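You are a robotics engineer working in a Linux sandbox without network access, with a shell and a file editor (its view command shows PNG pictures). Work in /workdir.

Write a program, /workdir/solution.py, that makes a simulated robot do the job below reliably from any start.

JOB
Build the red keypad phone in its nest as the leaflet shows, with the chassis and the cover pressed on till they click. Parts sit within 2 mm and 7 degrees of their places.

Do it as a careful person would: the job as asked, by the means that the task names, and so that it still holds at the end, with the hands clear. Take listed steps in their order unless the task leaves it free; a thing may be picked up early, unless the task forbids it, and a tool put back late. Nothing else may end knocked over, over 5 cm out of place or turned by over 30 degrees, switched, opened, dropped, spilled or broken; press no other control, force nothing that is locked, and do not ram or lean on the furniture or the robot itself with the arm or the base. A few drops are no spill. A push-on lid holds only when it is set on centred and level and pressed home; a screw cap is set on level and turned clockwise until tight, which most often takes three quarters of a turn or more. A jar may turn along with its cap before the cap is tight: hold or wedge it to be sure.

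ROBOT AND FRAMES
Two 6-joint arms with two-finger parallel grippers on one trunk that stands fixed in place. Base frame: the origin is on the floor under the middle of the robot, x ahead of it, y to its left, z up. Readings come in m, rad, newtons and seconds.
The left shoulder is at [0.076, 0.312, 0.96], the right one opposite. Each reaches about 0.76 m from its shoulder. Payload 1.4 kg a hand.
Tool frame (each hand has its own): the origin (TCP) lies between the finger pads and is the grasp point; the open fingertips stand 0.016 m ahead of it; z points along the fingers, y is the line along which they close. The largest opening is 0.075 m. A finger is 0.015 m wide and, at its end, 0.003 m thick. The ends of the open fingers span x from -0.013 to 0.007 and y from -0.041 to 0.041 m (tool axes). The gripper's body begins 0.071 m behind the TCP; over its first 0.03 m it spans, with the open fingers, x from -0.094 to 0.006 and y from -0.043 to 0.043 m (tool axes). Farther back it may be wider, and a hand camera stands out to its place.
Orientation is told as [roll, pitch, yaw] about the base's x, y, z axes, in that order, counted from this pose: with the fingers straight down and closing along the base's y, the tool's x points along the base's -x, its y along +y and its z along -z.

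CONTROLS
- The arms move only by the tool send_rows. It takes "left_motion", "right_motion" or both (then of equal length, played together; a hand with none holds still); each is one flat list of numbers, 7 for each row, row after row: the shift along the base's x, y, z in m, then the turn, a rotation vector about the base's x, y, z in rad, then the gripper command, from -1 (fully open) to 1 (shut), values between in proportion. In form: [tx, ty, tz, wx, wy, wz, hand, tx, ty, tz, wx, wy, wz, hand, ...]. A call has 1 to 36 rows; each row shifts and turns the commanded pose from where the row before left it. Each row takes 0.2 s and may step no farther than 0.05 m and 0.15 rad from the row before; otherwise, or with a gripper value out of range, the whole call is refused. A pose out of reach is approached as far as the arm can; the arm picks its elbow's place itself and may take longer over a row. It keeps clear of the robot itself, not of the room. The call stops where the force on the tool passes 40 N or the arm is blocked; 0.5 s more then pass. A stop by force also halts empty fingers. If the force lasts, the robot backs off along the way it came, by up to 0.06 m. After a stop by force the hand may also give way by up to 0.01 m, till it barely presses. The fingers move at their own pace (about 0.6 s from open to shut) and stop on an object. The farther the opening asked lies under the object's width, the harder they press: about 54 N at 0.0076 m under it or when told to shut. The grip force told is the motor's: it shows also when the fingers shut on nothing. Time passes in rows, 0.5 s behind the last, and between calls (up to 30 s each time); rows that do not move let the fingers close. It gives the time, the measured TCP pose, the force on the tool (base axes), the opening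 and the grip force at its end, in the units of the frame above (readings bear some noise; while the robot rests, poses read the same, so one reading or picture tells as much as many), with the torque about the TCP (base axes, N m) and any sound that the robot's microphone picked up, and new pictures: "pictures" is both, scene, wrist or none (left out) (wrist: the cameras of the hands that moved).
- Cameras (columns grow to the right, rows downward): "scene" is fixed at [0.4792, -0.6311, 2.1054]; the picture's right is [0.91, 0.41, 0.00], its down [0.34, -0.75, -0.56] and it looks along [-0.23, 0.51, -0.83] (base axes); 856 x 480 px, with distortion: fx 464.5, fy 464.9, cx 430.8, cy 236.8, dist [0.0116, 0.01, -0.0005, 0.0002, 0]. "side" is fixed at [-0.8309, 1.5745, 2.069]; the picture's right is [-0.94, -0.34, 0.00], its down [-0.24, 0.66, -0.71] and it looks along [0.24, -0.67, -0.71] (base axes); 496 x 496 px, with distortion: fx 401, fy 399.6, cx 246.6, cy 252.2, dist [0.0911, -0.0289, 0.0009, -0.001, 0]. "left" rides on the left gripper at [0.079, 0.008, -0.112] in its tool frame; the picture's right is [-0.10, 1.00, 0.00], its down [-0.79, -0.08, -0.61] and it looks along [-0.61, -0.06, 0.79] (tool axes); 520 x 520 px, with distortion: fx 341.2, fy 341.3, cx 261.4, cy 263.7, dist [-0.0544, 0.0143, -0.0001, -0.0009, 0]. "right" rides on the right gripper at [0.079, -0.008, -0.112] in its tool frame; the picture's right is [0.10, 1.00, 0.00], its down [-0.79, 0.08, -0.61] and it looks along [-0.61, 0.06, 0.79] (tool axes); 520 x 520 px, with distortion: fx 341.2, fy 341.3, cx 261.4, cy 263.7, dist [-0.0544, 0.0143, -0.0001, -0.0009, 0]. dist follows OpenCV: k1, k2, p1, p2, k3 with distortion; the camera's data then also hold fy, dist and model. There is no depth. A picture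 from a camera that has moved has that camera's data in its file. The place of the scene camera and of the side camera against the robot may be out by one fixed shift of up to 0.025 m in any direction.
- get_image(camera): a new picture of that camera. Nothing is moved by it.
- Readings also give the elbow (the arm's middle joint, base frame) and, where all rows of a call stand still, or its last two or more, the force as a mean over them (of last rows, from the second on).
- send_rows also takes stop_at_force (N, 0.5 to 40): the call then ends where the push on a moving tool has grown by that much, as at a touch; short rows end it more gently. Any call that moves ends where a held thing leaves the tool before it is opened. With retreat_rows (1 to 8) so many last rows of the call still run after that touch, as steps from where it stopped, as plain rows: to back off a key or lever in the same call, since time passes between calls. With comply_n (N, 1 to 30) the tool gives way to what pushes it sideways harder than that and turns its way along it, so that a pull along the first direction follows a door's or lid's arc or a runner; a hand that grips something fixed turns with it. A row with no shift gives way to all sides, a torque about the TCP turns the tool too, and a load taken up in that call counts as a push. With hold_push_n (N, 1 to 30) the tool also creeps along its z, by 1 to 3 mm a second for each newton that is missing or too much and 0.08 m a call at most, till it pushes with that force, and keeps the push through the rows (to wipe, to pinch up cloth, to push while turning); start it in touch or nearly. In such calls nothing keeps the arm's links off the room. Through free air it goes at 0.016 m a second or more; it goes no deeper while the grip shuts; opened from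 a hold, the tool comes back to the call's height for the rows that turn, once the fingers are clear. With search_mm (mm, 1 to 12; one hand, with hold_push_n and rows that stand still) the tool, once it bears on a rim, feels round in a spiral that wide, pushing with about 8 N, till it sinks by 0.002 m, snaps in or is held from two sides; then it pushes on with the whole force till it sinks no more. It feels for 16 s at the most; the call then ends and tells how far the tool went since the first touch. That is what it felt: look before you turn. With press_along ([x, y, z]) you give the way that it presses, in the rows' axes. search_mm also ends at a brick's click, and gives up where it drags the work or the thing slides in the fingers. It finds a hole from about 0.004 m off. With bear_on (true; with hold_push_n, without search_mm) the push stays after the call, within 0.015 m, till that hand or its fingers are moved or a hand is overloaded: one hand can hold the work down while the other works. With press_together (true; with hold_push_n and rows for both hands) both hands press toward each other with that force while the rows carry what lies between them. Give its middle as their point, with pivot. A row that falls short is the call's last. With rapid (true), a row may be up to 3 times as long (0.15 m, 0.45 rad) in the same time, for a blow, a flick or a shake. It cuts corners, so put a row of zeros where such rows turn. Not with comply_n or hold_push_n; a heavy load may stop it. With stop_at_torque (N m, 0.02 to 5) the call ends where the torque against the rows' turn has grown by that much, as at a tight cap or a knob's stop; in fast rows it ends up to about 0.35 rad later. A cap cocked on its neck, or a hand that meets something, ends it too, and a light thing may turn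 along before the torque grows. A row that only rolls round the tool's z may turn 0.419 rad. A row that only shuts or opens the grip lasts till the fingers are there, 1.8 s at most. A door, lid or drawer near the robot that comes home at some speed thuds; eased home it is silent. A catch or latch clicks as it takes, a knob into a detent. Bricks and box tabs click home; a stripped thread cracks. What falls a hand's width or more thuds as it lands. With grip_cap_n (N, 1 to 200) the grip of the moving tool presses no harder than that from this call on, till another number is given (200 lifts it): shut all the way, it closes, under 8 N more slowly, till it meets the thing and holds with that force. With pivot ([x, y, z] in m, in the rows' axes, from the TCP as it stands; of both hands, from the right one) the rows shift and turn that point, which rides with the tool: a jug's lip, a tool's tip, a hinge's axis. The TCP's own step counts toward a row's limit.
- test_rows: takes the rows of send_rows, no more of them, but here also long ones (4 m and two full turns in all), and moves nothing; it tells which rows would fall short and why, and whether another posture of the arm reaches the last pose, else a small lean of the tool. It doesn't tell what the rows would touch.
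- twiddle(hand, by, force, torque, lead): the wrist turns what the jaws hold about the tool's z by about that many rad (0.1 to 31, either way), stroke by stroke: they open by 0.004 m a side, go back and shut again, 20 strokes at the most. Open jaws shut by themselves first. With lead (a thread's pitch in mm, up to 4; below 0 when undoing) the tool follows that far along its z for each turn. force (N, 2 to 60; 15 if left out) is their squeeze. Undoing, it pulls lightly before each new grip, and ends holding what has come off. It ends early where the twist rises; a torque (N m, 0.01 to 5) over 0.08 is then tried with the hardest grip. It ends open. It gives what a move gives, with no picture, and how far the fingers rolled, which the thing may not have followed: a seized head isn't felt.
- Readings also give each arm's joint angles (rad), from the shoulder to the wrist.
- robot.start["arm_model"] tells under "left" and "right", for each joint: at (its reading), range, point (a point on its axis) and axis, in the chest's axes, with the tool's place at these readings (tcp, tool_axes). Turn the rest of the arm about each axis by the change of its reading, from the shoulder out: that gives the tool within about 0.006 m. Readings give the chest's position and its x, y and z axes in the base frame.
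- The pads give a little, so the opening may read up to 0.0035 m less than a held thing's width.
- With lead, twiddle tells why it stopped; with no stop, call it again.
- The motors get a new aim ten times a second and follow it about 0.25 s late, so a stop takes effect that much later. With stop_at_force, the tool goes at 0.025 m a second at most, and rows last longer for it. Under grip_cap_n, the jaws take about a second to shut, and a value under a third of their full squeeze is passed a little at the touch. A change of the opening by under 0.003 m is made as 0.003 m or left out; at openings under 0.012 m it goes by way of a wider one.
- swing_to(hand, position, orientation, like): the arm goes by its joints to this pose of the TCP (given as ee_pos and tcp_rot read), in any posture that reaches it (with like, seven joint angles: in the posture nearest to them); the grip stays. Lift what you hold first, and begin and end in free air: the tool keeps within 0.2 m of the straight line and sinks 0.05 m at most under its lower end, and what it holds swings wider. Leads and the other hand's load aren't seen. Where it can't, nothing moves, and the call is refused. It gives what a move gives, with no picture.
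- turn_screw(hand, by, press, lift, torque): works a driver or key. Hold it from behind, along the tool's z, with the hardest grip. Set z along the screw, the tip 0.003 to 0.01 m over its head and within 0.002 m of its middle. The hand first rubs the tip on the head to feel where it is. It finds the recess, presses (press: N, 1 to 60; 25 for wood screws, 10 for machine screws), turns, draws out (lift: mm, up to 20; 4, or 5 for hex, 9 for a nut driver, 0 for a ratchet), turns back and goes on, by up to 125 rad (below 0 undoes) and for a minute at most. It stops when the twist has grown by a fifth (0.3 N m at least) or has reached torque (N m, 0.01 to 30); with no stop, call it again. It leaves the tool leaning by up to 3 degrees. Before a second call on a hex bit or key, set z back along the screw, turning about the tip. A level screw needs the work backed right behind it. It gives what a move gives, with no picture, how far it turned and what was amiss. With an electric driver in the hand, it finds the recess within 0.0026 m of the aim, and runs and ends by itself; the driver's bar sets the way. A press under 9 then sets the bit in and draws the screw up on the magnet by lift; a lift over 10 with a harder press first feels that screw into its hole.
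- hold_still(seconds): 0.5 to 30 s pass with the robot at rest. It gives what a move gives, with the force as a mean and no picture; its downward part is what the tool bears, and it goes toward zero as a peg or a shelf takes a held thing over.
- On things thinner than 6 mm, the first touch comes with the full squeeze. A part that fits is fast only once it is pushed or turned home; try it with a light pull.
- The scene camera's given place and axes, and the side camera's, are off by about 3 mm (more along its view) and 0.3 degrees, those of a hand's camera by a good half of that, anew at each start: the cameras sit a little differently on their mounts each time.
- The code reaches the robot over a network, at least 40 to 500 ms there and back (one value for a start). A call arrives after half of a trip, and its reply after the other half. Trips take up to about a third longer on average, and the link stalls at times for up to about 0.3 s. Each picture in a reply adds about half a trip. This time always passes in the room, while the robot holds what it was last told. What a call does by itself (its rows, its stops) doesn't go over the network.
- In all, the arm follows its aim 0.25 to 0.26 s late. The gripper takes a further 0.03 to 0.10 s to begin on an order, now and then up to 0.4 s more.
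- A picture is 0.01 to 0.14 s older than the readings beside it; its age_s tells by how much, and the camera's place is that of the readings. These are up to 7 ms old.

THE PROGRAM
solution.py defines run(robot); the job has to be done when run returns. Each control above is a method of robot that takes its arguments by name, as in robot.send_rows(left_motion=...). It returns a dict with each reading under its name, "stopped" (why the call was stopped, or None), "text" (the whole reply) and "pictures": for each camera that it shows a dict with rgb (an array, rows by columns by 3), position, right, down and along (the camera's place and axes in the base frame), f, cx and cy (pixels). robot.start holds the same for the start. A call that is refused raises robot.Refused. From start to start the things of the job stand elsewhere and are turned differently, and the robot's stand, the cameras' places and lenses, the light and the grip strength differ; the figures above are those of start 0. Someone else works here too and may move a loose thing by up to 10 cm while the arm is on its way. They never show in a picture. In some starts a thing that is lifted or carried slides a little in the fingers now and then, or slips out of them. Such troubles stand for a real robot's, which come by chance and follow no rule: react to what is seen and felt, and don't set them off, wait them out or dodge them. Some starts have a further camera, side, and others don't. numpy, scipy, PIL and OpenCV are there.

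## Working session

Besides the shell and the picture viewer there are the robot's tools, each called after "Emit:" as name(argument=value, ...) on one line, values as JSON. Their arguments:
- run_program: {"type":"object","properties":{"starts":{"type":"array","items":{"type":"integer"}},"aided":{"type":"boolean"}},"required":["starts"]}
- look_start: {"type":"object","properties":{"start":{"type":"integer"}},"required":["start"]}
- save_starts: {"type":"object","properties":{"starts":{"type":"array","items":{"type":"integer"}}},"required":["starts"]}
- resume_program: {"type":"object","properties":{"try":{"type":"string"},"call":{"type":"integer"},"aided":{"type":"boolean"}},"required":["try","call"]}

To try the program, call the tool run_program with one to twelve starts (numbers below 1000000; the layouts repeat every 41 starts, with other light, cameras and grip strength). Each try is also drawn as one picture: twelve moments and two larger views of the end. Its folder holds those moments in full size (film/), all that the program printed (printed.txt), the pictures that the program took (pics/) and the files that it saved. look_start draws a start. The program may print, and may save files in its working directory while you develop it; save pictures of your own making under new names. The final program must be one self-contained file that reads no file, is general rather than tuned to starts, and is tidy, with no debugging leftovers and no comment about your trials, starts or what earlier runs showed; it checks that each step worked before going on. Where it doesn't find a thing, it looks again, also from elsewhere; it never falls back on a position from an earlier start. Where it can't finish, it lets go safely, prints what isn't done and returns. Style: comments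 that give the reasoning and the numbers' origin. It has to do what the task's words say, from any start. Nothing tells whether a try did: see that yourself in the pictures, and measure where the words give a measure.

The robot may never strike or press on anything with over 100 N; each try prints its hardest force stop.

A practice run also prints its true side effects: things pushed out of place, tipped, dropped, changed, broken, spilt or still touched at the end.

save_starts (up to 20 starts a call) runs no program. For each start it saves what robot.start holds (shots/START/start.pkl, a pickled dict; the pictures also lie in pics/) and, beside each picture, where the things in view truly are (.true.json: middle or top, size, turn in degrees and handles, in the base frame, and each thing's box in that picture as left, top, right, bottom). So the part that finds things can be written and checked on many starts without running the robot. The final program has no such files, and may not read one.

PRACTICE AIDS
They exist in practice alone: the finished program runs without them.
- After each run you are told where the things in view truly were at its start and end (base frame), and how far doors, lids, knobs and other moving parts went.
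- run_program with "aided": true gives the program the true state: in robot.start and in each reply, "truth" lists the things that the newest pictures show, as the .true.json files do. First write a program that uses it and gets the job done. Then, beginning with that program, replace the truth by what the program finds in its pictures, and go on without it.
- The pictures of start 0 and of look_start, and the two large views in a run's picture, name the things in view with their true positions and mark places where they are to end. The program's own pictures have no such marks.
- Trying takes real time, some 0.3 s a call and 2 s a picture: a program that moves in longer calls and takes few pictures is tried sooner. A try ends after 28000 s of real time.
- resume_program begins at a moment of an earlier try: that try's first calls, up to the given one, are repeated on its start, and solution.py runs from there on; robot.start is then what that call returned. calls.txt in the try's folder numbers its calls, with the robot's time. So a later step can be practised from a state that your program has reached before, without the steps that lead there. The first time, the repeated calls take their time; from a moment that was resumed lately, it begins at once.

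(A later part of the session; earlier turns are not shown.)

```bash
cd /workdir && cat src/00_head.py src/10_geom.py src/50_world.py src/90_run.py
```

```text
"""Build the red keypad phone in its nest.

The arms are soft and their readings are millimetres and degrees out, while the parts have some
0.6 mm of play. So all places come from the hands' cameras: the edges of block models of the parts
are fitted to each picture, which tells where the hand is against the mat or the nest, how the part
lies in the fingers, and afterwards whether it lies flat in its seat.
"""
from collections import namedtuple
from contextlib import suppress
from itertools import product

import cv2
import numpy as np
from scipy.optimize import linprog
from scipy.spatial.transform import Rotation

MM = 0.001
DEG = np.pi / 180
UNITS = np.repeat([MM, DEG], 3)


# ---------------------------------------------------------------- geometry

def turn(vector):
    return Rotation.from_rotvec(vector).as_matrix()


def turn_of(matrix):
    return Rotation.from_matrix(matrix).as_rotvec()


def pose(rotation, position):
    frame = np.eye(4)
    frame[:3, :3], frame[:3, 3] = rotation, position
    return frame


def flat_pose(x, y, z, yaw=0.0):
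    return pose(turn([0, 0, yaw]), [x, y, z])


def inverse(frame):
    return pose(frame[:3, :3].T, -frame[:3, :3].T @ frame[:3, 3])


def apply(frame, points):
    return np.asarray(points) @ frame[:3, :3].T + frame[:3, 3]


def nudged(frame, step):
    """The frame after a shift step[:3] and a turn step[3:] in its own axes."""
    return frame @ pose(turn(step[3:]), step[:3])


def step_between(start, end):
    """The step for which nudged(start, step) is end."""
    relative = inverse(start) @ end
    return np.r_[relative[:3, 3], turn_of(relative[:3, :3])]


def yaw_of(frame):
    return np.arctan2(frame[1, 0], frame[0, 0])


def wrapped(angle):
    return (angle + np.pi) % (2 * np.pi) - np.pi


def nearest_turn(matrix):
    left, _, right = np.linalg.svd(matrix)
    return left @ right


# --------------------------------------------------------------- the bench

BENCH_AREA = (0.14, 0.76, -0.52, 0.52)
# Where a hand's camera looks from when it searches: x, y (for the left hand), z and lean.
LOOKOUTS = [(0.24, 0.22, 1.0, -5), (0.36, 0.2, 1.0, 0), (0.46, 0.24, 0.92, 0), (0.52, 0.33, 0.92, 14),
            (0.48, 0.15, 0.91, 15), (0.24, 0.05, 0.97, -5), (0.26, 0.38, 0.97, -5), (0.36, 0.05, 0.93, 6)]
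PARKED = (0.27, 0.4, 0.95)
ON_RISER = (0.2, 0.2, 0.05, 0.1, 0.1, 0.3)
LYING = (0, 0, 1.5, 2, 2, 0)            # on the bench, on a mat, or aslant on its edge
FALLEN = (3, 3, 1, 5, 5, 8)
# Where a lost part is sought from: metres ahead and aside of its last place, and the hand's turn.
SEARCH = [(0, 0, 0), (0.07, 0, 0), (-0.07, 0, 0), (0, 0.08, 50), (0, -0.08, -50), (0, 0, 80), (0, 0, -80)]


def is_large(part):
    return part.shape.size.max() > 0.1


class World:
    """What is known of the things on the bench, and the looking that keeps it true."""

    def __init__(self, robot):
        self.arms = {side: Arm(robot, side) for side in ('left', 'right')}
        self.things = {name: Thing(name, shape, flat_pose(0, 0, BENCH_Z)) for name, shape in SHAPES.items()}
        for mat, kit in KITS.items():
            for name, spot in kit.items():
                self[name].put(flat_pose(*np.array([*spot, RISER_TOP[mat]]) * MM), ON_RISER, self[mat])
        self.known, self.fixes = [], {}

    def __getitem__(self, name):
        return self.things[name]

    def group(self, host):
        """The host and all that it carries."""
        return sorted((thing for thing in self.things.values() if host in thing.chain()), key=lambda thing: thing is not host)

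    def besides(self, part):
        return [thing for thing in self.known if thing is not part]

    def park(self, arm):
        x, y, z = PARKED
        arm.travel(pose(tool_axes(0), [x, y * np.sign(arm.pivots[0, 1]), z]), pictures='none')

    def lookout(self, arm, number):
        x, y, z, lean = LOOKOUTS[number]
        arm.travel(pose(tool_axes(0, lean * DEG), [x, y * np.sign(arm.pivots[0, 1]), z]), FULL_OPENING)
        return arm.view()

    def survey(self):
        """Find the mats, the nest, the chassis and the cover."""
        views = []
        for side, arm in self.arms.items():
            self.make_way(arm)
            mine = [self.lookout(arm, number) for number in range(3)]
            settle_camera(mine)
            arm.cast = colour_cast(mine)
            for view in mine:
                view.cast = arm.cast
            self.find(self[side + ' mat'], [(arm, view) for view in mine[:2]], [arm], first=True)
            self.square_up(arm, self[side + ' mat'], mine)
            views += [(arm, view) for view in mine]
        for name in ('nest', 'chassis', 'battery cover'):
            self.find(self[name], views, list(self.arms.values())[::-1])

    def square_up(self, arm, mat, views):
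        """One picture can't tell a turned mat from a turned hand; the hand's way over the mat can."""
        seen = []
        for view in views:
            if self.fix(arm, mat, view, 0.7):
                seen.append((arm.hand.place, view.read))
        if len(seen) > 1:
            true, read = (np.array([complex(*frame[:2, 3]) for frame in frames]) for frames in zip(*seen))
            angle = np.angle(np.vdot(true - true.mean(), read - read.mean()))
            shift = read.mean() - true.mean() * np.exp(1j * angle)
            change = flat_pose(shift.real, shift.imag, 0, angle)
            mat.put(change @ mat.place, SURE)
            arm.hand.place = change @ seen[-1][0]
            arm.learn_error(seen[-1][1])
        arm.note(arm.reply)

    def make_way(self, arm):
        """Park the other arm if it is on this side of its shoulder."""
        for other in self.arms.values():
            if other is not arm and (other.read[1, 3] * np.sign(other.pivots[0, 1]) < 0.33 or other.read[2, 3] < 0.9):
                self.park(other)

    def find(self, thing, views, arms, first=False):
        """Search the views for the thing, and then new ones from the other lookouts."""
        if self.spot(thing, views, BENCH_AREA, first):
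            return
        for number in list(range(3, len(LOOKOUTS))) + [2, 1, 0]:
            for arm in arms:
                self.make_way(arm)
                if self.spot(thing, [(arm, self.lookout(arm, number))], BENCH_AREA, first):
                    return
        raise Trouble(f'the {thing.name} is not to be seen')

    def spot(self, thing, views, area, first=False):
        """Put a loose thing where the views show it best; False if none shows it well."""
        group = self.group(thing)
        others = [other for other in self.known if other not in group]
        cell = np.clip(np.hypot(*thing.shape.size[:2]) / 45, 1 * MM, 5 * MM)
        trials = []
        for arm, view in views:
            arm.hand.put(arm.true_of(view.read), SURE)
            thing.put(flat_pose(0, 0, BENCH_Z), SURE)
            found = sightings(view, group, others, area, cell)
            trials += [(score, place, arm, view) for score, place in found]
        best = None
        for _, place, arm, view in sorted(trials, key=lambda trial: -trial[0])[:2 if first else 6]:
            for half_turn in (0,) if first else (0, np.pi):
                # Before its first fix a hand's tilt is some degrees out; only then is it fitted too.
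                arm.hand.put(arm.true_of(view.read), (5, 5, 5, 4, 4, 2) if first else (0, 0, 2, 0.3, 0.3, 0))
                lying = (1.5, 1.5, 1.5) if thing.name not in (*KITS, 'nest') else (0, 0, 0)
                thing.put(place @ flat_pose(0, 0, lying[0] * MM, half_turn), (40, 40, *lying, 15))
                edges = fit(view, group + others, [arm.hand, thing], (12, 9, 6, 4, 3, 2), group)
                share, count = edges.agreement() if edges else (0, 0)
                merit = share ** 2 * np.sqrt(count)
                note('spot', thing.name, arm.side, thing.place[:3, 3], yaw_of(thing.place) / DEG, share, count)
                if share > 0.6 and count > 30 and (best is None or merit > best[0]):
                    best = merit, thing.place, arm, view, arm.hand.place
        if best is not None:
            _, place, arm, view, arm.hand.place = best
            thing.put(place, SURE if thing.name in (*KITS, 'nest') else LYING)
            self.known = others + group
            if first:
                arm.learn_error(view.read)
        for arm, _ in views:
            arm.note(arm.reply)
        return best is not None

    def refind(self, arm, part):
        """Search round its last place for a part that has slipped or been moved, and then all over."""
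        last = part.frame
        self.known = self.besides(part)
        heading = np.arctan2(*(last[:2, 3] - arm.pivots[0, :2])[::-1])
        # From this height the smallest part is some 15 px long and the view covers 9 cm to each side.
        height = 0.09 + 0.8 * part.shape.size.max()
        for ahead, aside, swing in SEARCH:
            middle = apply(flat_pose(*last[:2, 3], BENCH_Z, heading), [ahead, aside, 0])
            frames = [pose(axes, middle - axes[:, 2] * height)
                      for axes in (tool_axes(heading + swing * DEG, lean * DEG) for lean in (0, 15, -15, 30, 45))]
            frame = next((frame for frame in frames if arm.room(frame, 0.3) > 0.05 and arm.clears_body(frame)), None)
            if frame is not None:
                arm.travel(frame, FULL_OPENING)
                if self.make_out(arm, part, last, middle, 0.12):
                    return
        for number in range(len(LOOKOUTS)):
            for arm in self.arms.values():
                self.make_way(arm)
                self.lookout(arm, number)
                if self.make_out(arm, part, last, arm.hand.place[:3, 3], 0.2):
                    return
        raise Trouble(f'the {part.name} is not to be seen')

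    def set_apart(self, part, frame):
        """A large part on the bench is a root of its own: it shows enough edges to fix a hand by."""
        part.put(frame, LYING)
        self.fixes = {key: fix for key, fix in self.fixes.items() if part.name not in key}

    def nearest_root(self, point):
        def distance(root):
            beyond = np.abs(apply(inverse(root.frame), point)[:2]) - root.shape.size[:2] / 2
            return np.linalg.norm(np.maximum(beyond, 0))

        root = min((self[name] for name in ('nest', *KITS)), key=distance)
        return root, distance(root)

    def make_out(self, arm, part, last, middle, span):
        """Seek the part in the newest picture, lying on whatever is there; False if it doesn't show."""
        view, others = arm.view(), self.known
        self.fix(arm, self.nearest_root(middle)[0], view, 0.6)
        eye, top = arm.camera.frame[:3, 3], [0, 0, part.shape.high[0, 2]]
        part.put(flat_pose(0, 0, BENCH_Z + 0.007), SURE)
        area = np.repeat(middle[:2], 2) + [-span, span, -span, span]
        cell = np.clip(np.hypot(*part.shape.size[:2]) / 45, 1 * MM, 5 * MM)
        best = None
        for score, seen in sightings(view, [part], others, area, cell, 4):
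            ray = apply(seen, top) - eye
            for quarter in range(4):
                place = seen @ flat_pose(0, 0, 0, quarter * np.pi / 2)
                for _ in range(3):
                    # The part is where the ray to its top meets the height that it would lie at.
                    place = rested(others, part, place)
                    place[:3, 3] += eye + ray * (apply(place, top)[2] - eye[2]) / ray[2] - apply(place, top)
                for reaches in ((8, 6, 4, 3), (3.01, 2)):
                    part.put(place, FALLEN)
                    edges = fit(view, others + [part], [part], reaches, [part])
                    place = rested(others, part, part.place)
                share = edges.agreement()[0] if edges else 0
                alike = resemblance(view, others + [part], part)
                # A part that looks the same both ways round has most likely kept its turn.
                merit = share * alike * (1 + 0.06 * np.cos(yaw_of(part.place) - yaw_of(last)))
                note('make out', part.name, score, part.place[:3, 3] / MM, yaw_of(part.place) / DEG, share, alike)
                if share > 0.45 and alike > 0.35 and (best is None or merit > best[0]):
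                    best = merit, part.place
        if best is not None:
            root, distance = self.nearest_root(best[1][:3, 3])
            if is_large(part) and (distance > 0 or root.name in KITS):
                self.set_apart(part, best[1])
            else:
                part.lay(best[1], FALLEN, root)
            self.known = others + [part]
        record(self, arm, part, view, None)
        return best is not None

    def attend(self, arm, root):
        """Take up the hand's error as it was last seen at this root."""
        if (arm.side, root.name) in self.fixes:
            arm.error = self.fixes[arm.side, root.name][1]
            arm.note(arm.reply)

    def look(self, arm, root, part=None):
        """Fix the hand, what it holds and what the root carries by the newest picture."""
        last = self.fixes.get((arm.side, root.name))
        moved = step_between(last[0], arm.read) if last else np.ones(6)
        edges = self.fix(arm, root, arm.view(), min(1, np.linalg.norm(moved[:3]) / 0.4 + np.linalg.norm(moved[3:]) / 6), part)
        if edges is None:
            self.fixes.pop((arm.side, root.name), None)
            raise Lost(root)
        arm.learn_error(arm.read)
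        self.fixes[arm.side, root.name] = arm.read, arm.error
        return edges

    def fix(self, arm, root, view, far, part=None):
        """Fit a view; far (0 to 1) tells how far the hand has come since its error was last seen."""
        hand, lens = arm.hand, arm.camera.place
        ground = [thing for thing in self.known if root in thing.chain()]
        tracked = ground + [thing for thing in self.known if hand in thing.chain()]
        if part is not root and part in ground:
            ground.remove(part)
        start = arm.true_of(view.read)

        def attempts():
            """Ever wider searches (far, turn of the camera), as long as the best fit is a poor one."""
            yield far, np.zeros(3)
            for wide, enough in [(far, 0.6 if far < 0.1 else 0.8)] + [(1, 0.55)] * int(far < 0.7):
                if share < enough:
                    hand.place = start
                    yield from ((wide, swing) for swing in camera_turns(view, self.known, (4 + 4 * wide) * DEG, ground, 2))

        merit, share, place, doubt = 30, 0, None, None
        for wide, swing in attempts():
            hand.put(start, np.repeat([1.5 + 9 * wide, 0.25 + wide], 3))
            hand.place = start @ lens @ pose(turn(swing), np.zeros(3)) @ inverse(lens)
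            edges = fit(view, self.known, [hand], (9, 6, 4, 3), ground)
            agreed, count = edges.agreement() if edges else (0, 0)
            # A freer hand fits a little better in any case, so it has to fit clearly better.
            if count / (1.25 if wide > far else 1) > merit:
                merit, share, place, doubt = count / (1.25 if wide > far else 1), agreed, hand.place, hand.doubt
        if share < 0.4:
            hand.place = start
            record(self, arm, root, view, None)
            return None
        hand.place, hand.doubt = place, doubt
        if part is not None and part is not root:
            slide_to_fit([view], self.known, part)
        edges = fit(view, self.known, [hand] + [thing for thing in tracked if thing.doubt.any()], (3.01, 2.5, 2), tracked)
        record(self, arm, root, view, edges)
        return edges


def run(robot):
    job, to_do = Job(robot), list(STEPS)
    try:
        job.world.survey()
        while to_do:
            job.assemble(to_do[0])
            del to_do[0]
        print('The phone is built; the chassis and the cover have clicked home.')
    except (Trouble, robot.Refused) as reason:
        print(f'Not finished, as {reason}. Not fitted: {", ".join(step.part for step in to_do)}.')
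    if job.doubtful:
        print(f'Not seen to lie flat: {", ".join(sorted(job.doubtful))}.')
    with suppress(robot.Refused):
        job.withdraw()
```

```bash
cd /workdir && cat src/60_plan.py src/25_models.py
```

```text
# ---------------------------------------------------------------- planning

Step = namedtuple('Step', 'part host seat wall tip across squeeze')
# The leaflet's steps in order. seat: the part's place in its host (mm). wall: how high the walls
# or pins that guide it stand over the seat. tip: the fingertips' height over its underside, chosen
# to clear these walls. across: the axes along which the fingers have room beside it. squeeze: in N.
STEPS = [
    Step('face shell', 'nest', (0, 0, 7.6), 3.8, 1.0, 'y', 20),
    Step('microphone', 'face shell', (53.7, 0, 1.7), 2.3, 2.3, 'xy', 15),
    Step('earpiece', 'face shell', (-52.9, 0, 1.7), 2.3, 2.3, 'xy', 15),
    Step('keypad', 'face shell', (23.8, 0, 1.7), 2.3, 2.3, 'y', 15),
    Step('display', 'face shell', (-23.5, 0, 1.7), 2.3, 2.3, 'y', 15),
    Step('main board', 'face shell', (0, 0, 6.3), 3, -1.6, 'y', 15),
    Step('chassis', 'face shell', (0, 0, 5), 3.5, 2.0, 'y', 25),
    Step('vibration motor', 'chassis', (-17.8, 0, 7.05), 3, 2.6, 'y', 15),
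    Step('torch lamp', 'chassis', (-50.8, 15.6, 7.05), 3, 2.8, 'xy', 15),
    Step('camera', 'chassis', (-50.8, -8, 7.05), 3, 2.8, 'x', 15),
    Step('aerial', 'chassis', (53.4, 0, 7.05), 3, 2.8, 'xy', 15),
    Step('loudspeaker', 'chassis', (-33, 0, 7.05), 3, 2.8, 'y', 15),
    Step('test card', 'chassis', (-2, 0, 10.55), 1.5, -2.5, 'xy', 14),
    Step('small battery', 'chassis', (28, 0, 7.05), 3, 2.8, 'y', 20),
    Step('battery cover', 'chassis', (0, 0, 9), 3, 2.0, 'y', 25),
]
# The parts that click on, each with the steps whose parts lie in sight under it.
CLICKING = {'chassis': STEPS[5:6], 'battery cover': STEPS[7:14]}
LEANS = (0, 5, -5, 10, -10, 15, 20, -20, 25, 30, 35, 40, 45)
FETCH_TIP = 1.8                         # mm, as tip above, for a grip that only brings a part to the bench
DETOUR_COST = 1.5                       # as much as a lean of 18 degrees
SWING = 45 * DEG                        # how far one push turns a part that no grip reaches
Grip = namedtuple('Grip', 'arm hold width yaw lean')
# The free bench, in x and y from the nest, which is fixed on it: up to its edges, the leaflet and the next kit.
FREE_BENCH = np.array([[-0.234, -0.4], [0.185, 0.4]])


def hold_on(shape, yaw, lean, tip):
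    """The hand's frame in a part's frame, with the fingers' patch of contact at the part's middle."""
    x, z = (values.ravel() for values in np.meshgrid(np.arange(-20, 6.1, 0.2), np.arange(FINGER_END, 0, -0.2)))
    # The inner face of a finger: a straight front edge, a flat end and a slanting back edge.
    face = np.c_[x, 0 * x, z][x > -6.3 - 0.73 * (FINGER_END - z)] * MM
    axes = tool_axes(yaw, lean)
    face = face @ axes.T
    lift = tip - face[:, 2].min()
    touching = (face[:, 2] + lift >= 0) & (face[:, 2] + lift <= shape.high[0, 2])
    return pose(axes, [*-face[touching, :2].mean(0), lift])


def grips_on(shape, arms, across, tip):
    """All the ways to hold a part; at yaw 0 the fingers close along its y."""
    return [Grip(arm, hold_on(shape, yaw * DEG, lean * DEG, tip * MM), shape.size[int(yaw % 180 == 0)], yaw, lean)
            for lean in LEANS for yaw in (0, 90, 180, 270) for arm in arms
            if 'xy'[yaw % 180 == 0] in across and shape.size[int(yaw % 180 == 0)] < FULL_OPENING - 0.01]


def awkwardness(grip, *places, bend=STEADY_BEND):
    """How poor a grip is for a part at these places: a lean narrows both the hold and the view."""
    room = 1
    for place in places:
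        end = place @ grip.hold
        room = min(room, grip.arm.room(end, bend))
        if room < 0.07 or grip.arm.room(raised(end, TRAVEL_Z + 0.005 - end[2, 3]), bend - 0.3) < 0.07:
            return np.inf
    return (grip.lean / 15) ** 2 + 0.1 / room


def ranked(grips, *places, bend=STEADY_BEND):
    """The grips that reach all the places, as (cost, grip), best first."""
    costs = [(awkwardness(grip, *places, bend=bend), grip) for grip in grips]
    return sorted((entry for entry in costs if entry[0] < np.inf), key=lambda entry: entry[0])


def fitting_grips(world, step, seat):
    return [grip for _, grip in ranked(grips_on(SHAPES[step.part], world.arms.values(), step.across, step.tip), seat)]


def allowed(world, grip, *places):
    world.make_way(grip.arm)
    return grip.arm.clears_body(*[place @ grip.hold for place in places])


def crowding(world, part, grip, place):
    """How high (mm) over the underside of a part at this place the ground is where the open fingers must go."""
    along, across = np.meshgrid(np.linspace(-7, 7, 6) * MM, grip.width / 2 + np.linspace(1, 8, 5) * MM)
    spots = np.c_[np.tile(along.ravel(), 2), np.r_[across.ravel(), -across.ravel()], np.zeros(2 * along.size)]
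    spots = apply(place @ flat_pose(0, 0, 0, grip.yaw * DEG), spots)
    return (heights(world.besides(part), spots) - spots[:, 2]).max() / MM


def hemmed_in(world, part, grip, place):
    """Whether a large part lies so close to something that less than 3 mm of its side is free."""
    return is_large(part) and crowding(world, part, grip, place) > max(part.shape.high[0, 2] / MM - 3, 1)


def fetching_grips(world, part, place):
    """The grips (cost, grip) that only have to lift the part from this place, best first."""
    # The fingers have more room beside a large part, so the arm may be less steady.
    grips = ranked(grips_on(part.shape, world.arms.values(), 'xy', FETCH_TIP), place, bend=0.4 if is_large(part) else STEADY_BEND)
    return sorted(((0.15 * cost + max(0, crowding(world, part, grip, place)), grip) for cost, grip in grips
                   if not hemmed_in(world, part, grip, place)), key=lambda entry: entry[0])[:10]


def astray(world, points):
    """How far each point lies outside the free bench."""
    low, high = world['nest'].frame[:2, 3] + FREE_BENCH
    return np.maximum(low - points[..., :2], points[..., :2] - high).max(-1)


def stages(world, part):
    """For twelve turns of the part, the place nearest to the nest's front with room for it and the fingers."""
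    length, width = sorted(part.shape.size[:2])[::-1]
    spine = np.linspace(-0.5, 0.5, 5)[:, None] * (length - width) * np.eye(3)[part.shape.size[:2].argmax()]
    spots = np.stack(np.meshgrid(np.arange(0.25, 0.55, 0.01), np.arange(-0.4, 0.4, 0.01), BENCH_Z), -1).reshape(-1, 3)
    spots = spots[np.linalg.norm(spots - world['nest'].frame[:3, 3] + [0.07, 0, 0], axis=1).argsort()]
    for yaw in np.arange(12) * 30 * DEG:
        points = spots[:, None] + apply(flat_pose(0, 0, 0, yaw), spine)
        clear = astray(world, points).max(1) < -width / 2 - 0.01
        for thing in world.besides(part):
            beyond = np.abs(apply(inverse(thing.frame), points)[..., :2]) - thing.shape.size[:2] / 2
            clear &= np.linalg.norm(np.maximum(beyond, 0), axis=2).min(1) > width / 2 + 0.02
        if clear.any():
            yield flat_pose(*spots[clear.argmax()], yaw)


def detours(world, part, fitting, seat):
    """The ways (cost, grip, stage, later grip) of bringing a part to its seat by way of the bench."""
    fetching = fetching_grips(world, part, part.frame)
    for stage in stages(world, part):
        way = np.linalg.norm((stage - seat)[:2, 3])
        for later_cost, later in ranked(fitting[:4], stage, seat)[:2]:
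            for cost, grip in fetching:
                yield DETOUR_COST + cost + 0.15 * awkwardness(grip, stage) + later_cost + 2 * way, grip, stage, later


def plan(world, step, seat, failed):
    """The grip for the part where it lies, and where to put it down for a better one (None: straight to its seat).

    failed lists the grips (side, yaw, lean) that have been tried in vain at this place. If no grip reaches, both are None.
    """
    def price(option):
        return option[0] + 2 * failed.count(name_of(option[1]))

    def options():
        part, fitting = world[step.part], fitting_grips(world, step, seat)
        direct = [(cost, grip, None, None) for cost, grip in ranked(fitting, part.frame, seat)
                  if not hemmed_in(world, part, grip, part.frame)]
        # What is thin can't be taken up from the bench again, and it tips less when held by its ends.
        if step.tip < 0:
            yield from sorted(direct, key=lambda option: price(option) + 3 * bool(option[1].yaw % 180))
            return
        # A small part that has fallen goes by the bench in any case: there it lies flat and at a known height.
        if not is_large(part) and part.doubt[2] > 0.5 * MM:
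            direct = []
        yield from sorted((option for option in direct if price(option) < DETOUR_COST), key=price)
        yield from sorted(direct + list(detours(world, part, fitting, seat)), key=price)[:40]

    lying = world[step.part].frame
    for cost, grip, stage, later in options():
        if cost < np.inf and (allowed(world, grip, lying, seat) if stage is None
                              else allowed(world, grip, lying, stage) and allowed(world, later, stage, seat)):
            return grip, stage
    return None, None


def swung(part, pivot, angle):
    """The part's frame after a turn about the point that lies so far along its x."""
    middle = apply(part.frame, [pivot, 0, 0])
    return flat_pose(*middle, angle) @ flat_pose(*-middle) @ part.frame


def swings(world, part):
    """The ways (cost, contact, pivot, angle) of pushing one end of a part round the other, toward where a grip reaches it."""
    length, width = part.shape.size[:2]
    # The grid is widened by the room that the fingers need afterwards.
    grid = top_grid(part, 9) * [1, 1.4, 0]
    for end, side, offset in product((-1, 1), (-1, 1), (0.2, 0.38)):
        # Pushed at e from its middle, a slab turns about a point 0.08 L^2 / e to the other side.
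        pivot, angle = -end * length * 0.08 / offset, -end * side * SWING
        points = np.array([apply(swung(part, pivot, angle * share), grid) for share in (0.5, 1)]).reshape(-1, 3)
        blocked = np.maximum(heights(world.besides(part), points) - points[:, 2] - MM, 0.5 * astray(world, points)).clip(0, 6 * MM)
        # What stands near the pivot only turns the part; what stands before the finger is pushed along.
        cost = 10 * np.mean(blocked / MM * np.tile((grid[:, 0] - pivot) / length * 2, 2) ** 2)
        # A part may lag behind the push, so it should be in reach before the end; else a second swing is needed.
        places = [(share, swung(part, pivot, share * angle)) for share in (0.75, 1.3)]
        then = next((share + 0.3 * price for share, place in places
                     for price, grip in fetching_grips(world, part, place) if allowed(world, grip, place)), None)
        if then is not None:
            yield cost + then, np.array([end * offset * length, side * width / 2, part.shape.high[0, 2] - 3 * MM]), pivot, angle


def plan_swing(world, part):
    """The arm, the hand's way and the part's place afterwards, for the best swing that a hand can make."""
    # At best the fingertips come down 12 mm clear of the part; if they can't, on its rim or on its top.
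    options = sorted(product(swings(world, part), (12, 6, 0, -6)), key=lambda option: option[0][0] - 0.08 * option[1])
    for (_, contact, pivot, angle), behind in options:
        tips = [apply(part.frame, contact + [0, np.sign(contact[1]) * gap * MM, 0]) for gap in (behind + 7, behind, behind - 5)]
        tips = np.array(tips + [apply(swung(part, pivot, angle * share), contact) for share in np.linspace(0.1, 1, 11)])
        if (heights(world.besides(part), tips) > tips[:, 2]).any():
            continue
        for lean, arm in product((0, 10, -10, 20, -20, 30, -30, 40, 45), world.arms.values()):
            axes = tool_axes(0, lean * DEG)
            way = [pose(axes, tip - fingertip(axes)) for tip in tips[1:]]
            if (min(arm.room(frame, 0.45) for frame in way[::4]) > 0.03 and arm.room(raised(way[6], 0.05), 0.3) > 0.02
                    and arm.clears_body(way[0], way[-1])):
                return arm, way, swung(part, pivot, angle)
    raise Trouble(f'no hand reaches the {part.name}')


def name_of(grip):
    return grip.arm.side, grip.yaw, grip.lean


# The parts as measured in close pictures, in mm. A part's x runs from the earpiece end of the
# phone to its microphone end, and its origin is the middle of its underside.
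SHAPES = {
    'nest': Shape(slab(163.1, 91.5, 0, 7.85, PLATE, trust=0), patch(163.1, 91.5, 7.9, PLATE, trust=0.5),
                  patch(9.05, 51.9, 9.1, YELLOW, (-75.45, 0)),
                  *[slab(24.85, 4.75, 8.1, 11.5, BLACK, (x * 54.83, y * 30)) for x in (-1, 1) for y in (-1, 1)],
                  *[slab(4.45, 16.45, 8.1, 11.5, BLACK, (x * 65, y * 19.7)) for x in (-1, 1) for y in (-1, 1)]),
    'face shell': Shape(slab(124.2, 54.2, 0, 4.1, RED, radius=8, wall=1.5),
                        patch(34.8, 33.8, 2.1, SMOKE, (-23.45, 0), 1), patch(2.9, 11.8, 2.1, SMOKE, (-53.4, 0), 1.4),
                        *[patch(6.5, 11.6, 2.1, SMOKE, (7.45 + 8.2 * row, y), 1.2)
                          for row in range(5) for y in (-13, 0, 13)]),
    'earpiece': Shape(slab(9.8, 18, 0.6, 4.5, BLACK), patch(7.85, 15.3, 5.15, STEEL),
                      *[patch(2, 2.3, 5.3, GOLD, (0, y)) for y in (-5, 5)]),
    'microphone': Shape(slab(9, 12.9, 1.1, 4.85, ORANGE), disc(5.8, 5.25, STEEL)),
    'display': Shape(slab(42, 39.9, 0, 5.05, STEEL, trust=0), patch(42, 39.9, 5.1, STEEL),
                     patch(15.7, 18, 5.35, ORANGE, (13.3, 0)), patch(3.1, 14, 5.4, BLACK, (6.9, 0))),
    'keypad': Shape(slab(44, 42, 0, 4.55, WHITE, trust=0), patch(44, 42, 4.6, WHITE), patch(2.9, 24, 5.1, GREEN, (-20, 0)),
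                    *[disc(3.05, 5, GREY, (7.95 * row + 0.4, y)) for row in range(-2, 3) for y in (-13, 0, 13)]),
    'main board': Shape(slab(116.2, 47.3, 0.3, 1.25, GREEN), patch(32, 30, 3.2, STEEL, (-26, 0)),
                        patch(18, 21, 3.2, STEEL, (17, -6.5)), patch(7.7, 8.6, 2.95, STEEL, (54.1, 0))),
    'chassis': Shape(slab(124, 54, 0, 7.2, GREY, radius=8), slab(17.4, 27.6, 7.2, 10.6, SLATE, (-2.7, 0), trust=0),
                     *[patch(1.5, 2.7, 10.95, GOLD, (x, y)) for x in (-5.4, -2.8, -0.2) for y in (-4, 4)],
                     *[patch(3.3, 2.1, 7.45, GOLD, (10.7, y)) for y in (-4, 0, 4)],
                     ridge(13.45, 11, 7.65, (-50.8, 15.6)), ridge(15.4, 14.8, 7.65, (-50.8, -8.2)),
                     ridge(17.3, 26, 7.65, (-33.1, 0)), ridge(12, 17.9, 7.4, (-18.3, 0)),
                     ridge(40.3, 46.1, 7.65, (28, 0)), ridge(10.4, 32, 7.65, (53.4, 0)),
                     ridge(16.8, 27.7, 12, (-2.7, 0), bright=True)),
    'vibration motor': Shape(slab(8.9, 16.1, 0.65, 4.35, BRASS), patch(5.15, 12.6, 4.9, STEEL, radius=0.8)),
    'torch lamp': Shape(slab(11, 9.1, 0.3, 5.45, WHITE), disc(4.2, 5.9, YELLOW)),
    'camera': Shape(slab(13, 13, 0.4, 4.85, SLATE), disc(5.7, 5.4, LENS, trust=0.6)),
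    'aerial': Shape(slab(6.8, 29.9, 0.4, 5.8, ORANGE)),
    'loudspeaker': Shape(slab(14.6, 23.6, 0.5, 5.7, NAVY), patch(9.7, 19, 6.2, SLATE, radius=3.5)),
    'test card': Shape(slab(15.2, 24.85, 0.3, 0.8, TEAL), patch(15.2, 16.75, 0.85, YELLOW, (0, -4.05))),
    'small battery': Shape(slab(38.1, 44.1, 0.5, 5.75, BLACK), patch(7.3, 40.4, 6.1, YELLOW, (-13.55, 0))),
    'battery cover': Shape(slab(124, 54, 0, 8.1, RED, radius=8), disc(6.8, 9.1, WHITE, (-50.6, 15.55)),
                           disc(9.2, 9.5, SMOKE, (-50.8, -8.2))),
}

# Each mat is a kit tray: its parts lie on risers at these spots, about 10 mm over the bench.
RISER_TOP = {'left mat': 10, 'right mat': 10.3}
KITS = {'left mat': {'face shell': (0, -108.1), 'main board': (0, -22.2), 'display': (-42.1, 56),
                     'keypad': (42.1, 56), 'earpiece': (-42.1, 122.1), 'microphone': (42.1, 122.1)},
        'right mat': {'small battery': (-56, 51.9), 'aerial': (6.1, 51.9), 'loudspeaker': (58.1, 51.9),
                      'camera': (-66.1, 120), 'torch lamp': (-22, 120), 'vibration motor': (22.1, 120),
                      'test card': (66.2, 120)}}
# A riser is about 0.8 times as long and as wide as its part.
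SHAPES.update({mat: Shape(slab(190, 300, 0, 3, BLUE, radius=8),
                          *[slab(*SHAPES[name].size[:2] * 0.8 / MM, 3, RISER_TOP[mat], BLUE, spot, trust=0)
                            for name, spot in kit.items()]) for mat, kit in KITS.items()})
```

```bash
cd /workdir && cat src/30_vision.py src/20_shapes.py
```

```text
# ------------------------------------------------------------------ seeing

SURE = (0, 0, 0, 0, 0, 0)


def tints(rgb):
    """Colours as log ratios of red and blue to green, which shade leaves alone, and log brightness."""
    logs = np.log(np.asarray(rgb, np.float32) + 12)
    return np.stack([logs[..., 0] - logs[..., 1], logs[..., 2] - logs[..., 1], logs.mean(-1)], -1)


def hues(rgb):
    """Tints with the brightness played down: a shadow can reverse its step at an edge, but not the hue's."""
    return tints(rgb) * np.float32([1, 1, 0.4])


class Thing:
    """A rigid thing: its shape, and its place in the frame of its host.

    The host is what carries it (a mat, the nest, the chassis, a hand), or None for what lies
    on the bench. Pictures may move the place away from the expected one as far as the doubt
    allows: the standard deviations of three shifts (mm) and three turns (degrees), in its own axes.
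    """

    def __init__(self, name, shape, place, doubt=SURE, host=None):
        self.name, self.shape = name, shape
        self.put(place, doubt, host)

    def put(self, place, doubt, host=None):
        self.place, self.expected, self.host = place, place, host
        self.doubt = np.array(doubt, float) * [MM, MM, MM, DEG, DEG, DEG]

    def lay(self, frame, doubt, host=None):
        """The same for a place in the base frame."""
        self.put(inverse(host.frame) @ frame if host else frame, doubt, host)

    def chain(self):
        return [self] + (self.host.chain() if self.host else [])

    @property
    def frame(self):
        return self.host.frame @ self.place if self.host else self.place


class View:
    """One picture of a hand's camera; the camera is a Thing riding on the hand."""

    def __init__(self, picture, camera, opening):
        self.camera, self.opening, self.cast = camera, opening, np.zeros(3)
        self.rgb = picture['rgb']
        self.size = np.array(self.rgb.shape[1::-1])
        self.focal = np.array([picture['f'], picture.get('fy', picture['f'])])
        self.centre = np.array([picture['cx'], picture['cy']])
        self.dist = np.array(picture.get('dist', np.zeros(5)), float)
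        self.smooth = cv2.GaussianBlur(self.rgb.astype(np.float32), (0, 0), 0.6)
        self.free = self.free_of_hand()
        # How much darker a pixel is than its surroundings, scaled to compare with the step at an edge.
        light = np.log(self.smooth.mean(2) + 12)
        self.darkness = 250 * (cv2.GaussianBlur(light, (0, 0), 2.5) - cv2.GaussianBlur(light, (0, 0), 0.9))

    def pin(self, thing):
        """Keep this view where it is against a thing, whatever the hand does next."""
        self.camera = Thing('eye', None, inverse(thing.frame) @ self.camera.frame, SURE, thing)
        return self

    def pixels(self, points):
        """Where points, given in the camera's axes, show in the picture."""
        depth = np.maximum(points[..., 2], 1e-3)
        x, y = np.clip(points[..., 0] / depth, -2, 2), np.clip(points[..., 1] / depth, -2, 2)
        k1, k2, p1, p2, k3 = self.dist
        r2 = x * x + y * y
        gain = 1 + r2 * (k1 + r2 * (k2 + r2 * k3))
        bent = np.stack([x * gain + 2 * p1 * x * y + p2 * (r2 + 2 * x * x),
                         y * gain + p1 * (r2 + 2 * y * y) + 2 * p2 * x * y], -1)
        return bent * self.focal + self.centre

    def project(self, points):
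        return self.pixels(apply(inverse(self.camera.frame), points))

    def free_of_hand(self, margin=3):
        """Mask of the pixels that neither fingers nor gripper body hide."""
        hidden = np.zeros(self.rgb.shape[:2], np.uint8)
        for side in (-1, 1):
            for piece in FINGER_PIECES:
                corners = finger_points(piece, side, self.opening)
                outline = self.pixels(apply(inverse(self.camera.place), corners))
                cv2.fillConvexPoly(hidden, cv2.convexHull(np.round(outline).astype(np.int32)), 1)
        hidden[int(self.centre[1] + BODY_BELOW * self.focal[1]):] = 1
        hidden[[0, -1]] = hidden[:, [0, -1]] = 1
        return cv2.dilate(hidden, np.ones((2 * margin + 1,) * 2, np.uint8)) == 0

    def shows(self, pixels):
        index = np.clip(np.round(pixels), 0, self.size - 1).astype(int)
        return self.free[index[..., 1], index[..., 0]]

    def colours(self, pixels):
        grid = pixels.astype(np.float32)
        return cv2.remap(self.smooth, grid[..., 0], grid[..., 1], cv2.INTER_CUBIC,
                         borderMode=cv2.BORDER_REPLICATE)


def cast(things, origin, rays):
    """Trace rays through the things' blocks: (length, colour, thing index) of the first hits."""
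    length = np.where(rays[:, 2] < 0, (BENCH_Z - origin[2]) / np.minimum(rays[:, 2], -1e-6), 1e3)
    colour = np.tile(np.array(BENCH, float), (len(rays), 1))
    owner = np.full(len(rays), -1)
    for number, thing in enumerate(things):
        shape, back = thing.shape, inverse(thing.frame)
        start = apply(back, origin)
        local = rays @ back[:3, :3].T
        rate = 1 / np.where(np.abs(local) < 1e-9, 1e-9, local)
        a, b = (shape.low.min(0) - start) * rate, (shape.high.max(0) - start) * rate
        near = np.nonzero(np.minimum(a, b).max(1) <= np.maximum(a, b).min(1))[0]
        if not len(near):
            continue
        low, high, middle, straight, radius, wall = (values[:len(shape.colour)] for values in (
            shape.low, shape.high, shape.middle, shape.straight, shape.radius, shape.wall))
        a, b = (low - start) * rate[near, None], (high - start) * rate[near, None]
        entries = np.minimum(a, b)
        entry, leave = entries.max(2), np.maximum(a, b).min(2)
        on_top = entries[..., 2] == entry
        # How far inside the rounded outline the ray is, on entering and on leaving a block.
        inside = []
        for way in (entry, leave):
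            beyond = np.abs(start[:2] + way[..., None] * local[near, None, :2] - middle) - straight
            outside = np.maximum(beyond, 0)
            inside.append(radius - np.hypot(outside[..., 0], outside[..., 1]) - np.minimum(beyond.max(2), 0))
        hits = (entry <= leave) & (entry > 0) & (np.maximum(*inside) > -1e-7)
        hollow = inside[0] > wall
        on_top = np.where(hollow, inside[1] > 1e-6, on_top)
        entry = np.where(hits, np.where(hollow, leave, entry), np.inf)
        block, rows = entry.argmin(1), np.arange(len(near))
        first = entry[rows, block] < length[near]
        rows, block, near = rows[first], block[first], near[first]
        length[near], owner[near] = entry[rows, block], number
        colour[near] = shape.colour[block] * np.where(on_top[rows, block], 1, SIDE_SHADE)[:, None]
    return length, colour, owner


class Edges:
    """The points of the things' edges that a view should show, with the colour step at each."""

    def __init__(self, view, things, tracked=None):
        self.view, self.things = view, things
        camera = view.camera.frame
        found = []
        for number, thing in enumerate(things):
            if tracked is not None and thing not in tracked:
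                continue
            shape, to_camera = thing.shape, inverse(camera) @ thing.frame
            points = apply(to_camera, shape.points)
            pixels = view.pixels(points)
            along = view.pixels(apply(to_camera, shape.points + shape.along * shape.spacing[:, None])) - pixels
            spacing = np.linalg.norm(along, axis=1) + 1e-9
            # About one point in 3.5 px: closer ones would only repeat each other.
            keep = (points[:, 2] > 0.03) & view.shows(pixels) & (shape.lot < spacing / (3.5 if shape.size[0] > 0.03 else 1.5))
            normal = along[keep, ::-1] / spacing[keep, None] * [-1, 1]
            found.append((np.full(keep.sum(), number), np.nonzero(keep)[0], points[keep], normal, shape.lines[keep]))
        owner, index, points, normal, lines = (np.concatenate(column) for column in zip(*found))
        across = np.array([-2.2, -0.7, 0.7, 2.2])
        rays = np.repeat((points / points[:, 2:])[:, None], 4, 1)
        rays[..., :2] += normal[:, None] * across[:, None] / view.focal
        depth, colour, hit = cast(things, camera[:3, 3], rays.reshape(-1, 3) @ camera[:3, :3].T)
        depth, colour, hit = depth.reshape(-1, 4), colour.reshape(-1, 4, 3), hit.reshape(-1, 4)
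        steps = np.diff(hues(colour), axis=1)
        # The three steps' strengths, in brightness or in hue, on the scale of the colour values.
        sizes = np.maximum(np.linalg.norm(np.diff(colour, axis=1), axis=2), 300 * np.linalg.norm(steps[..., :2], axis=2))
        strength, beside = sizes[:, 1], sizes[:, [0, 2]].max(1)
        seen = (hit[:, 1:3] == owner[:, None]).any(1) & (depth[:, 1:3].min(1) > points[:, 2] - 1.5 * MM)
        # A second edge right beside this one would pull it off its place.
        keep = seen & np.choose(lines + 1, [colour.max((1, 2)) < 180, (strength > 45) & (beside < 0.6 * strength),
                                            sizes.max(1) < 45])
        strength[lines != 0], beside[lines != 0] = 120, 0
        self.owner, self.index, self.normal = owner[keep], index[keep], normal[keep]
        self.lines = lines[keep]
        self.step = steps[keep, 1] / (np.linalg.norm(steps[keep, 1], axis=1, keepdims=True) + 1e-9)
        self.trust = np.minimum(strength[keep] / 120, 1) / (1 + 3 * beside[keep] / strength[keep])
        self.local = np.zeros((len(self.owner), 3))
        for number in np.unique(self.owner):
            mine = self.owner == number
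            self.local[mine] = things[number].shape.points[self.index[mine]]
            self.trust[mine] *= things[number].shape.trust[self.index[mine]]

    def in_camera(self):
        points, back = np.zeros_like(self.local), inverse(self.view.camera.frame)
        for number in np.unique(self.owner):
            mine = self.owner == number
            points[mine] = apply(back @ self.things[number].frame, self.local[mine])
        return points

    def search(self, reach):
        """Find each edge in the picture, up to reach pixels to either side."""
        pixels = self.view.pixels(self.in_camera())
        across = np.arange(-reach - 1, reach + 1.01, 0.5)
        line = pixels[:, None] + self.normal[:, None] * across[:, None]
        sideways = (self.normal[:, ::-1] * [1, -1])[:, None]
        profile = sum(self.view.colours(line + sideways * shift) for shift in (-1, 0, 1)) / 3
        size = np.linalg.norm(profile[:, 2:] - profile[:, :-2], axis=2)
        hue = hues(np.maximum(profile, 0))
        slope = cv2.blur(hue[:, 2:] - hue[:, :-2], (3, 1))
        match = (slope * self.step[:, None]).sum(2) / (np.linalg.norm(slope, axis=2) + 1e-6)
        score = size * np.clip(0.3 + match, 0, 1)
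        grid = line[:, 1:-1].astype(np.float32)
        shade = cv2.remap(self.view.darkness, grid[..., 0], grid[..., 1], cv2.INTER_CUBIC) * self.lines[:, None]
        score = np.where(self.lines[:, None], shade.clip(0), score)
        middle = score[:, 1:-1]
        peaks = (middle >= score[:, :-2]) & (middle > score[:, 2:]) & self.view.shows(line[:, 2:-2])
        ranked = np.sqrt(middle) * peaks * np.exp(-0.5 * (across[2:-2] / reach) ** 2)
        best, rows = ranked.argmax(1) + 1, np.arange(len(pixels))
        before, peak, after = score[rows, best - 1], score[rows, best], score[rows, best + 1]
        fine = np.clip(0.25 * (before - after) / np.minimum(before - 2 * peak + after, -1e-6), -0.5, 0.5)
        self.found = pixels + self.normal * (across[best + 1] + fine)[:, None]
        self.weight = self.trust * (ranked.max(1) > 0) * np.clip((peak - 4) / 16, 0, 1)

    def misses(self):
        return ((self.view.pixels(self.in_camera()) - self.found) * self.normal).sum(1)

    def slopes(self, free):
        """How each miss changes with a step of each of the free things."""
        camera, points = self.view.camera, self.in_camera()
        push = np.c_[self.normal * self.view.focal, np.zeros(len(points))] / points[:, 2:]
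        push[:, 2] = -(push[:, :2] * points[:, :2]).sum(1) / points[:, 2]
        columns = []
        for thing in free:
            moved = np.array([thing in other.chain() for other in self.things], float)[self.owner]
            moved -= thing in camera.chain()
            to_thing = inverse(thing.frame) @ camera.frame
            local_push = push @ to_thing[:3, :3].T * moved[:, None]
            columns += [local_push, np.cross(apply(to_thing, points), local_push)]
        return np.hstack(columns)

    def agreement(self, thing=None, within=1.0):
        """(share, number) of the expected edge points that the picture has where they should be."""
        mine = np.ones(len(self.owner), bool) if thing is None else self.owner == self.things.index(thing)
        good = (np.abs(self.misses()) < within) & (self.weight > 0.25 * self.trust) & mine
        return self.trust[good].sum() / max(self.trust[mine].sum(), 1e-6), int(good.sum())


def fit_views(views, things, free, reaches, tracked=None, blur=1.0):
    """Move the free things, within their doubt, till the edges lie on those of the pictures.

    Neighbouring points err together, so each counts as if it were good to blur pixels only.
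    """
    firmness = np.concatenate([1 / np.maximum(thing.doubt, 1e-7) ** 2 for thing in free])
    for number, reach in enumerate(reaches):
        if number == 0 or reaches[number - 1] > 3:
            found = [edges for edges in (Edges(view, things, tracked) for view in views) if len(edges.owner) >= 8]
        if not found:
            break
        for edges in found:
            edges.search(reach)
        for scale in (reach / 2, reach / 3, reach / 4):
            misses, slopes, weight = (np.concatenate(column) for column in zip(
                *[(edges.misses(), edges.slopes(free), edges.weight) for edges in found]))
            weight = weight / (1 + (misses / scale) ** 2) ** 2 / (blur * max(1, reach / 3)) ** 2
            off = np.concatenate([step_between(thing.expected, thing.place) for thing in free])
            normal = slopes.T @ (slopes * weight[:, None]) + np.diag(firmness)
            steps = -np.linalg.solve(normal, slopes.T @ (weight * misses) + firmness * off)
            for thing, step in zip(free, steps.reshape(-1, 6)):
                thing.place = nudged(thing.place, step)
    return found


def fit(view, things, free, reaches, tracked=None):
    """The same for one picture: its edges, or None if it should show too few."""
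    found = fit_views([view], things, free, reaches, tracked)
    return found[0] if found else None


def likeness(edges, points, pick, blur):
    """How well the picture bears out the picked edge points, for each set of places in the camera's axes."""
    view = edges.view
    blurred = cv2.GaussianBlur(hues(view.smooth), (0, 0), blur)
    slope = np.dstack([cv2.Sobel(blurred, -1, 1, 0), cv2.Sobel(blurred, -1, 0, 1)]) / 8
    slope *= view.free[..., None] / (np.linalg.norm(slope, axis=2, keepdims=True) + 0.035 / blur)
    shades = [cv2.GaussianBlur((sign * view.darkness).clip(0), (0, 0), 0.7 * blur) for sign in (1, -1)]
    slope = np.dstack([slope, *(view.free * shade / (shade + 10) for shade in shades)])
    lines = edges.lines[pick, None]
    wanted = np.c_[(edges.normal[pick, :, None] * edges.step[pick, None]).reshape(-1, 6) * (lines == 0), lines == [1, -1]]
    wanted = wanted.astype(np.float32)
    scores = []
    for batch in np.array_split(points, 1 + len(points) // 500):
        index = np.clip(np.round(view.pixels(batch)), 0, view.size - 1).astype(int)
        scores.append(np.maximum(np.einsum('tpc,pc->tp', slope[index[..., 1], index[..., 0]], wanted), 0).mean(1))
    return np.concatenate(scores)


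def strongest(edges, count):
    """A spread of the most trusted edge points."""
    return np.argsort(-edges.trust * (1 + np.cos(np.arange(len(edges.trust)) * 2.4)))[:count]


def camera_turns(view, things, span, tracked=None, count=3):
    """The turns of the camera, up to span about each axis, that best lay the edges on the picture."""
    edges = Edges(view, things, tracked)
    if len(edges.owner) < 8:
        return []
    pick = strongest(edges, 220)
    # 0.8 degrees are 5 px, the width of the blurred edges; a roll moves them half as far.
    tilts, rolls = (np.arange(-round(span / step), round(span / step) + 1) * step
                    for step in (0.8 * DEG, 1.6 * DEG))
    turns = np.stack(np.meshgrid(tilts, tilts, rolls), -1).reshape(-1, 3)
    scores = likeness(edges, edges.in_camera()[pick].astype(np.float32) @ turn(turns).astype(np.float32), pick, 2.5)
    best = []
    while len(best) < count and scores.max() > 0:
        best.append(turns[scores.argmax()])
        scores[np.linalg.norm((turns - best[-1]) * [1, 1, 0.5], axis=1) < 1.7 * DEG] = 0
    return best


def slide_to_fit(views, things, part):
    """Try the part at all shifts and turns in its own plane, up to three times its doubt, and keep the best."""
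    # Steps of about a pixel at the part's rim.
    pace = np.array([0.4 * MM, 0.4 * MM, 0.8 * MM / np.hypot(*part.shape.size[:2])])
    doubt = np.maximum(part.doubt[[0, 1, 5]], pace / 3)
    counts = np.minimum(np.round(3 * doubt / pace), [12, 12, 6])
    steps = np.stack(np.meshgrid(*[np.arange(-count, count + 1) for count in counts]), -1).reshape(-1, 3) * pace
    scores = np.full(len(steps), 1e-9)
    for view in views:
        edges = Edges(view, things, [part])
        if len(edges.owner) >= 4:
            pick = strongest(edges, 120)
            moved = edges.local[pick] @ turn(steps[:, 2:] * [0, 0, -1]) + (steps * [1, 1, 0])[:, None]
            scores += likeness(edges, apply(inverse(view.camera.frame) @ part.frame, moved).astype(np.float32), pick, 0.7)
    x, y, yaw = steps[(scores * (1 - 0.01 * ((steps / doubt) ** 2).sum(1))).argmax()]
    part.place = part.place @ flat_pose(x, y, 0, yaw)

# ------------------------------------------------------------------ shapes

BENCH_Z = 0.740
BENCH, BLUE, NAVY, TEAL = (195, 180, 145), (75, 170, 210), (55, 85, 165), (45, 120, 115)
RED, ORANGE, YELLOW, GREEN = (185, 55, 50), (230, 135, 45), (235, 195, 55), (45, 125, 65)
WHITE, STEEL, PLATE, GREY = (228, 228, 218), (195, 192, 185), (165, 165, 165), (140, 142, 150)
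SMOKE, SLATE, BLACK = (70, 65, 65), (60, 60, 60), (40, 40, 42)
GOLD, BRASS, LENS = (215, 170, 70), (165, 125, 40), (36, 33, 68)
SIDE_SHADE = 0.6


def slab(length, width, z0, z1, colour, at=(0, 0), radius=0.0, wall=np.inf, trust=1.0):
    """An upright block; with a wall it is open at the top, like a tray."""
    x, y = at
    return dict(low=(x - length / 2, y - width / 2, z0), high=(x + length / 2, y + width / 2, z1),
                colour=colour, radius=radius, wall=wall, trust=trust)


def patch(length, width, z, colour, at=(0, 0), radius=0.0, trust=1.0):
    return slab(length, width, z, z + 0.02, colour, at, radius, trust=trust)


def disc(diameter, z, colour, at=(0, 0), trust=1.0):
    return patch(diameter, diameter, z, colour, at, diameter / 2, trust)


def ridge(length, width, z, at, bright=False):
    """The thin wall round a pocket, which shows as a dark line, or as a bright one if it is of steel."""
    return dict(patch(length, width, z, None, at, trust=1.5 if bright else 0.5), line=-1 if bright else 1)


class Shape:
    """Upright blocks with rounded corners, and points along their upper and lower rims."""

    def __init__(self, *blocks):
        self.low, self.high, self.radius, self.wall = (np.array([b[key] for b in blocks], float) * MM
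                                                       for key in ('low', 'high', 'radius', 'wall'))
        self.colour = np.array([b['colour'] for b in blocks if b['colour'] is not None], float)
        self.middle = (self.low + self.high)[:, :2] / 2
        self.straight = (self.high - self.low)[:, :2] / 2 - self.radius[:, None]
        self.size = self.high.max(0) - self.low.min(0)
        rows = []
        for number, entry in enumerate(blocks):
            low, high = self.low[number, 2], self.high[number, 2]
            # A lower rim lies in its own shadow and is the less sure one.
            rims = [(high, 1.0)] + [(low, 0.4)] * int(high - low > 0.6 * MM)
            for height, trust in rims * (entry['trust'] > 0):
                for spot, along, spacing in self.rim(number):
                    rows.append([*spot, height, *along, 0, spacing, trust * entry['trust'], number])
        rows = np.array(rows)
        self.points, self.along, self.spacing, self.trust = rows[:, :3], rows[:, 3:6], rows[:, 6], rows[:, 7]
        self.block = rows[:, 8].astype(int)
        self.lines = np.array([entry.get('line', 0) for entry in blocks])[self.block]
        self.lot = (np.arange(len(rows)) * 0.618034) % 1

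    def rim(self, number):
        middle, straight, radius = self.middle[number], self.straight[number], self.radius[number]
        spacing = np.clip((straight.max() + radius) / 12, 0.7 * MM, 4 * MM)
        for quarter in range(4):
            out = np.round([np.cos(quarter * np.pi / 2), np.sin(quarter * np.pi / 2)])
            along = np.array([-out[1], out[0]])
            half = straight @ np.abs(along) - (0.6 * MM if radius == 0 else 0)
            count = int(2 * half / spacing + 0.7)
            for share in (np.arange(count) + 0.5) / max(count, 1):
                yield middle + out * (straight + radius) + along * half * (2 * share - 1), along, spacing
            count = int(radius * np.pi / 2 / spacing + 0.3)
            for angle in (np.arange(count) + 0.5) / max(count, 1) * np.pi / 2:
                ray = out * np.cos(angle) + along * np.sin(angle)
                yield middle + (out + along) * straight + ray * radius, (-ray[1], ray[0]), spacing


FINGER_PIECES = [
    [(5.4, 0, 15.1), (-6.3, 0, 15.1), (6.3, 2.5, 15.6), (-6.3, 2.5, 15.1), (6.4, 7.4, -12.2), (6.4, 0, -12.2),
     (-26.2, 0, -12.2)],
    [(6.4, 7.4, -12.2), (6.4, 0, -12.2), (-26.2, 0, -12.2), (6.8, 25.5, -57), (6.8, 0, -57), (-58, 0, -57),
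     (-20, 27, -57)]]
FINGER_OUTLINE = [(5.39, 0, 15.09), (-6.28, 0, 15.08), (-35.6, 0, -25), (6.26, 2.51, 15.56), (6.35, 7.35, -12.16),
                  (6.74, 20.63, -45)]
BODY_BELOW = 0.29


def finger_points(points, side, opening):
    points = np.array(points, float) * MM
    points[:, 1] = side * (points[:, 1] + opening / 2)
    return points
```

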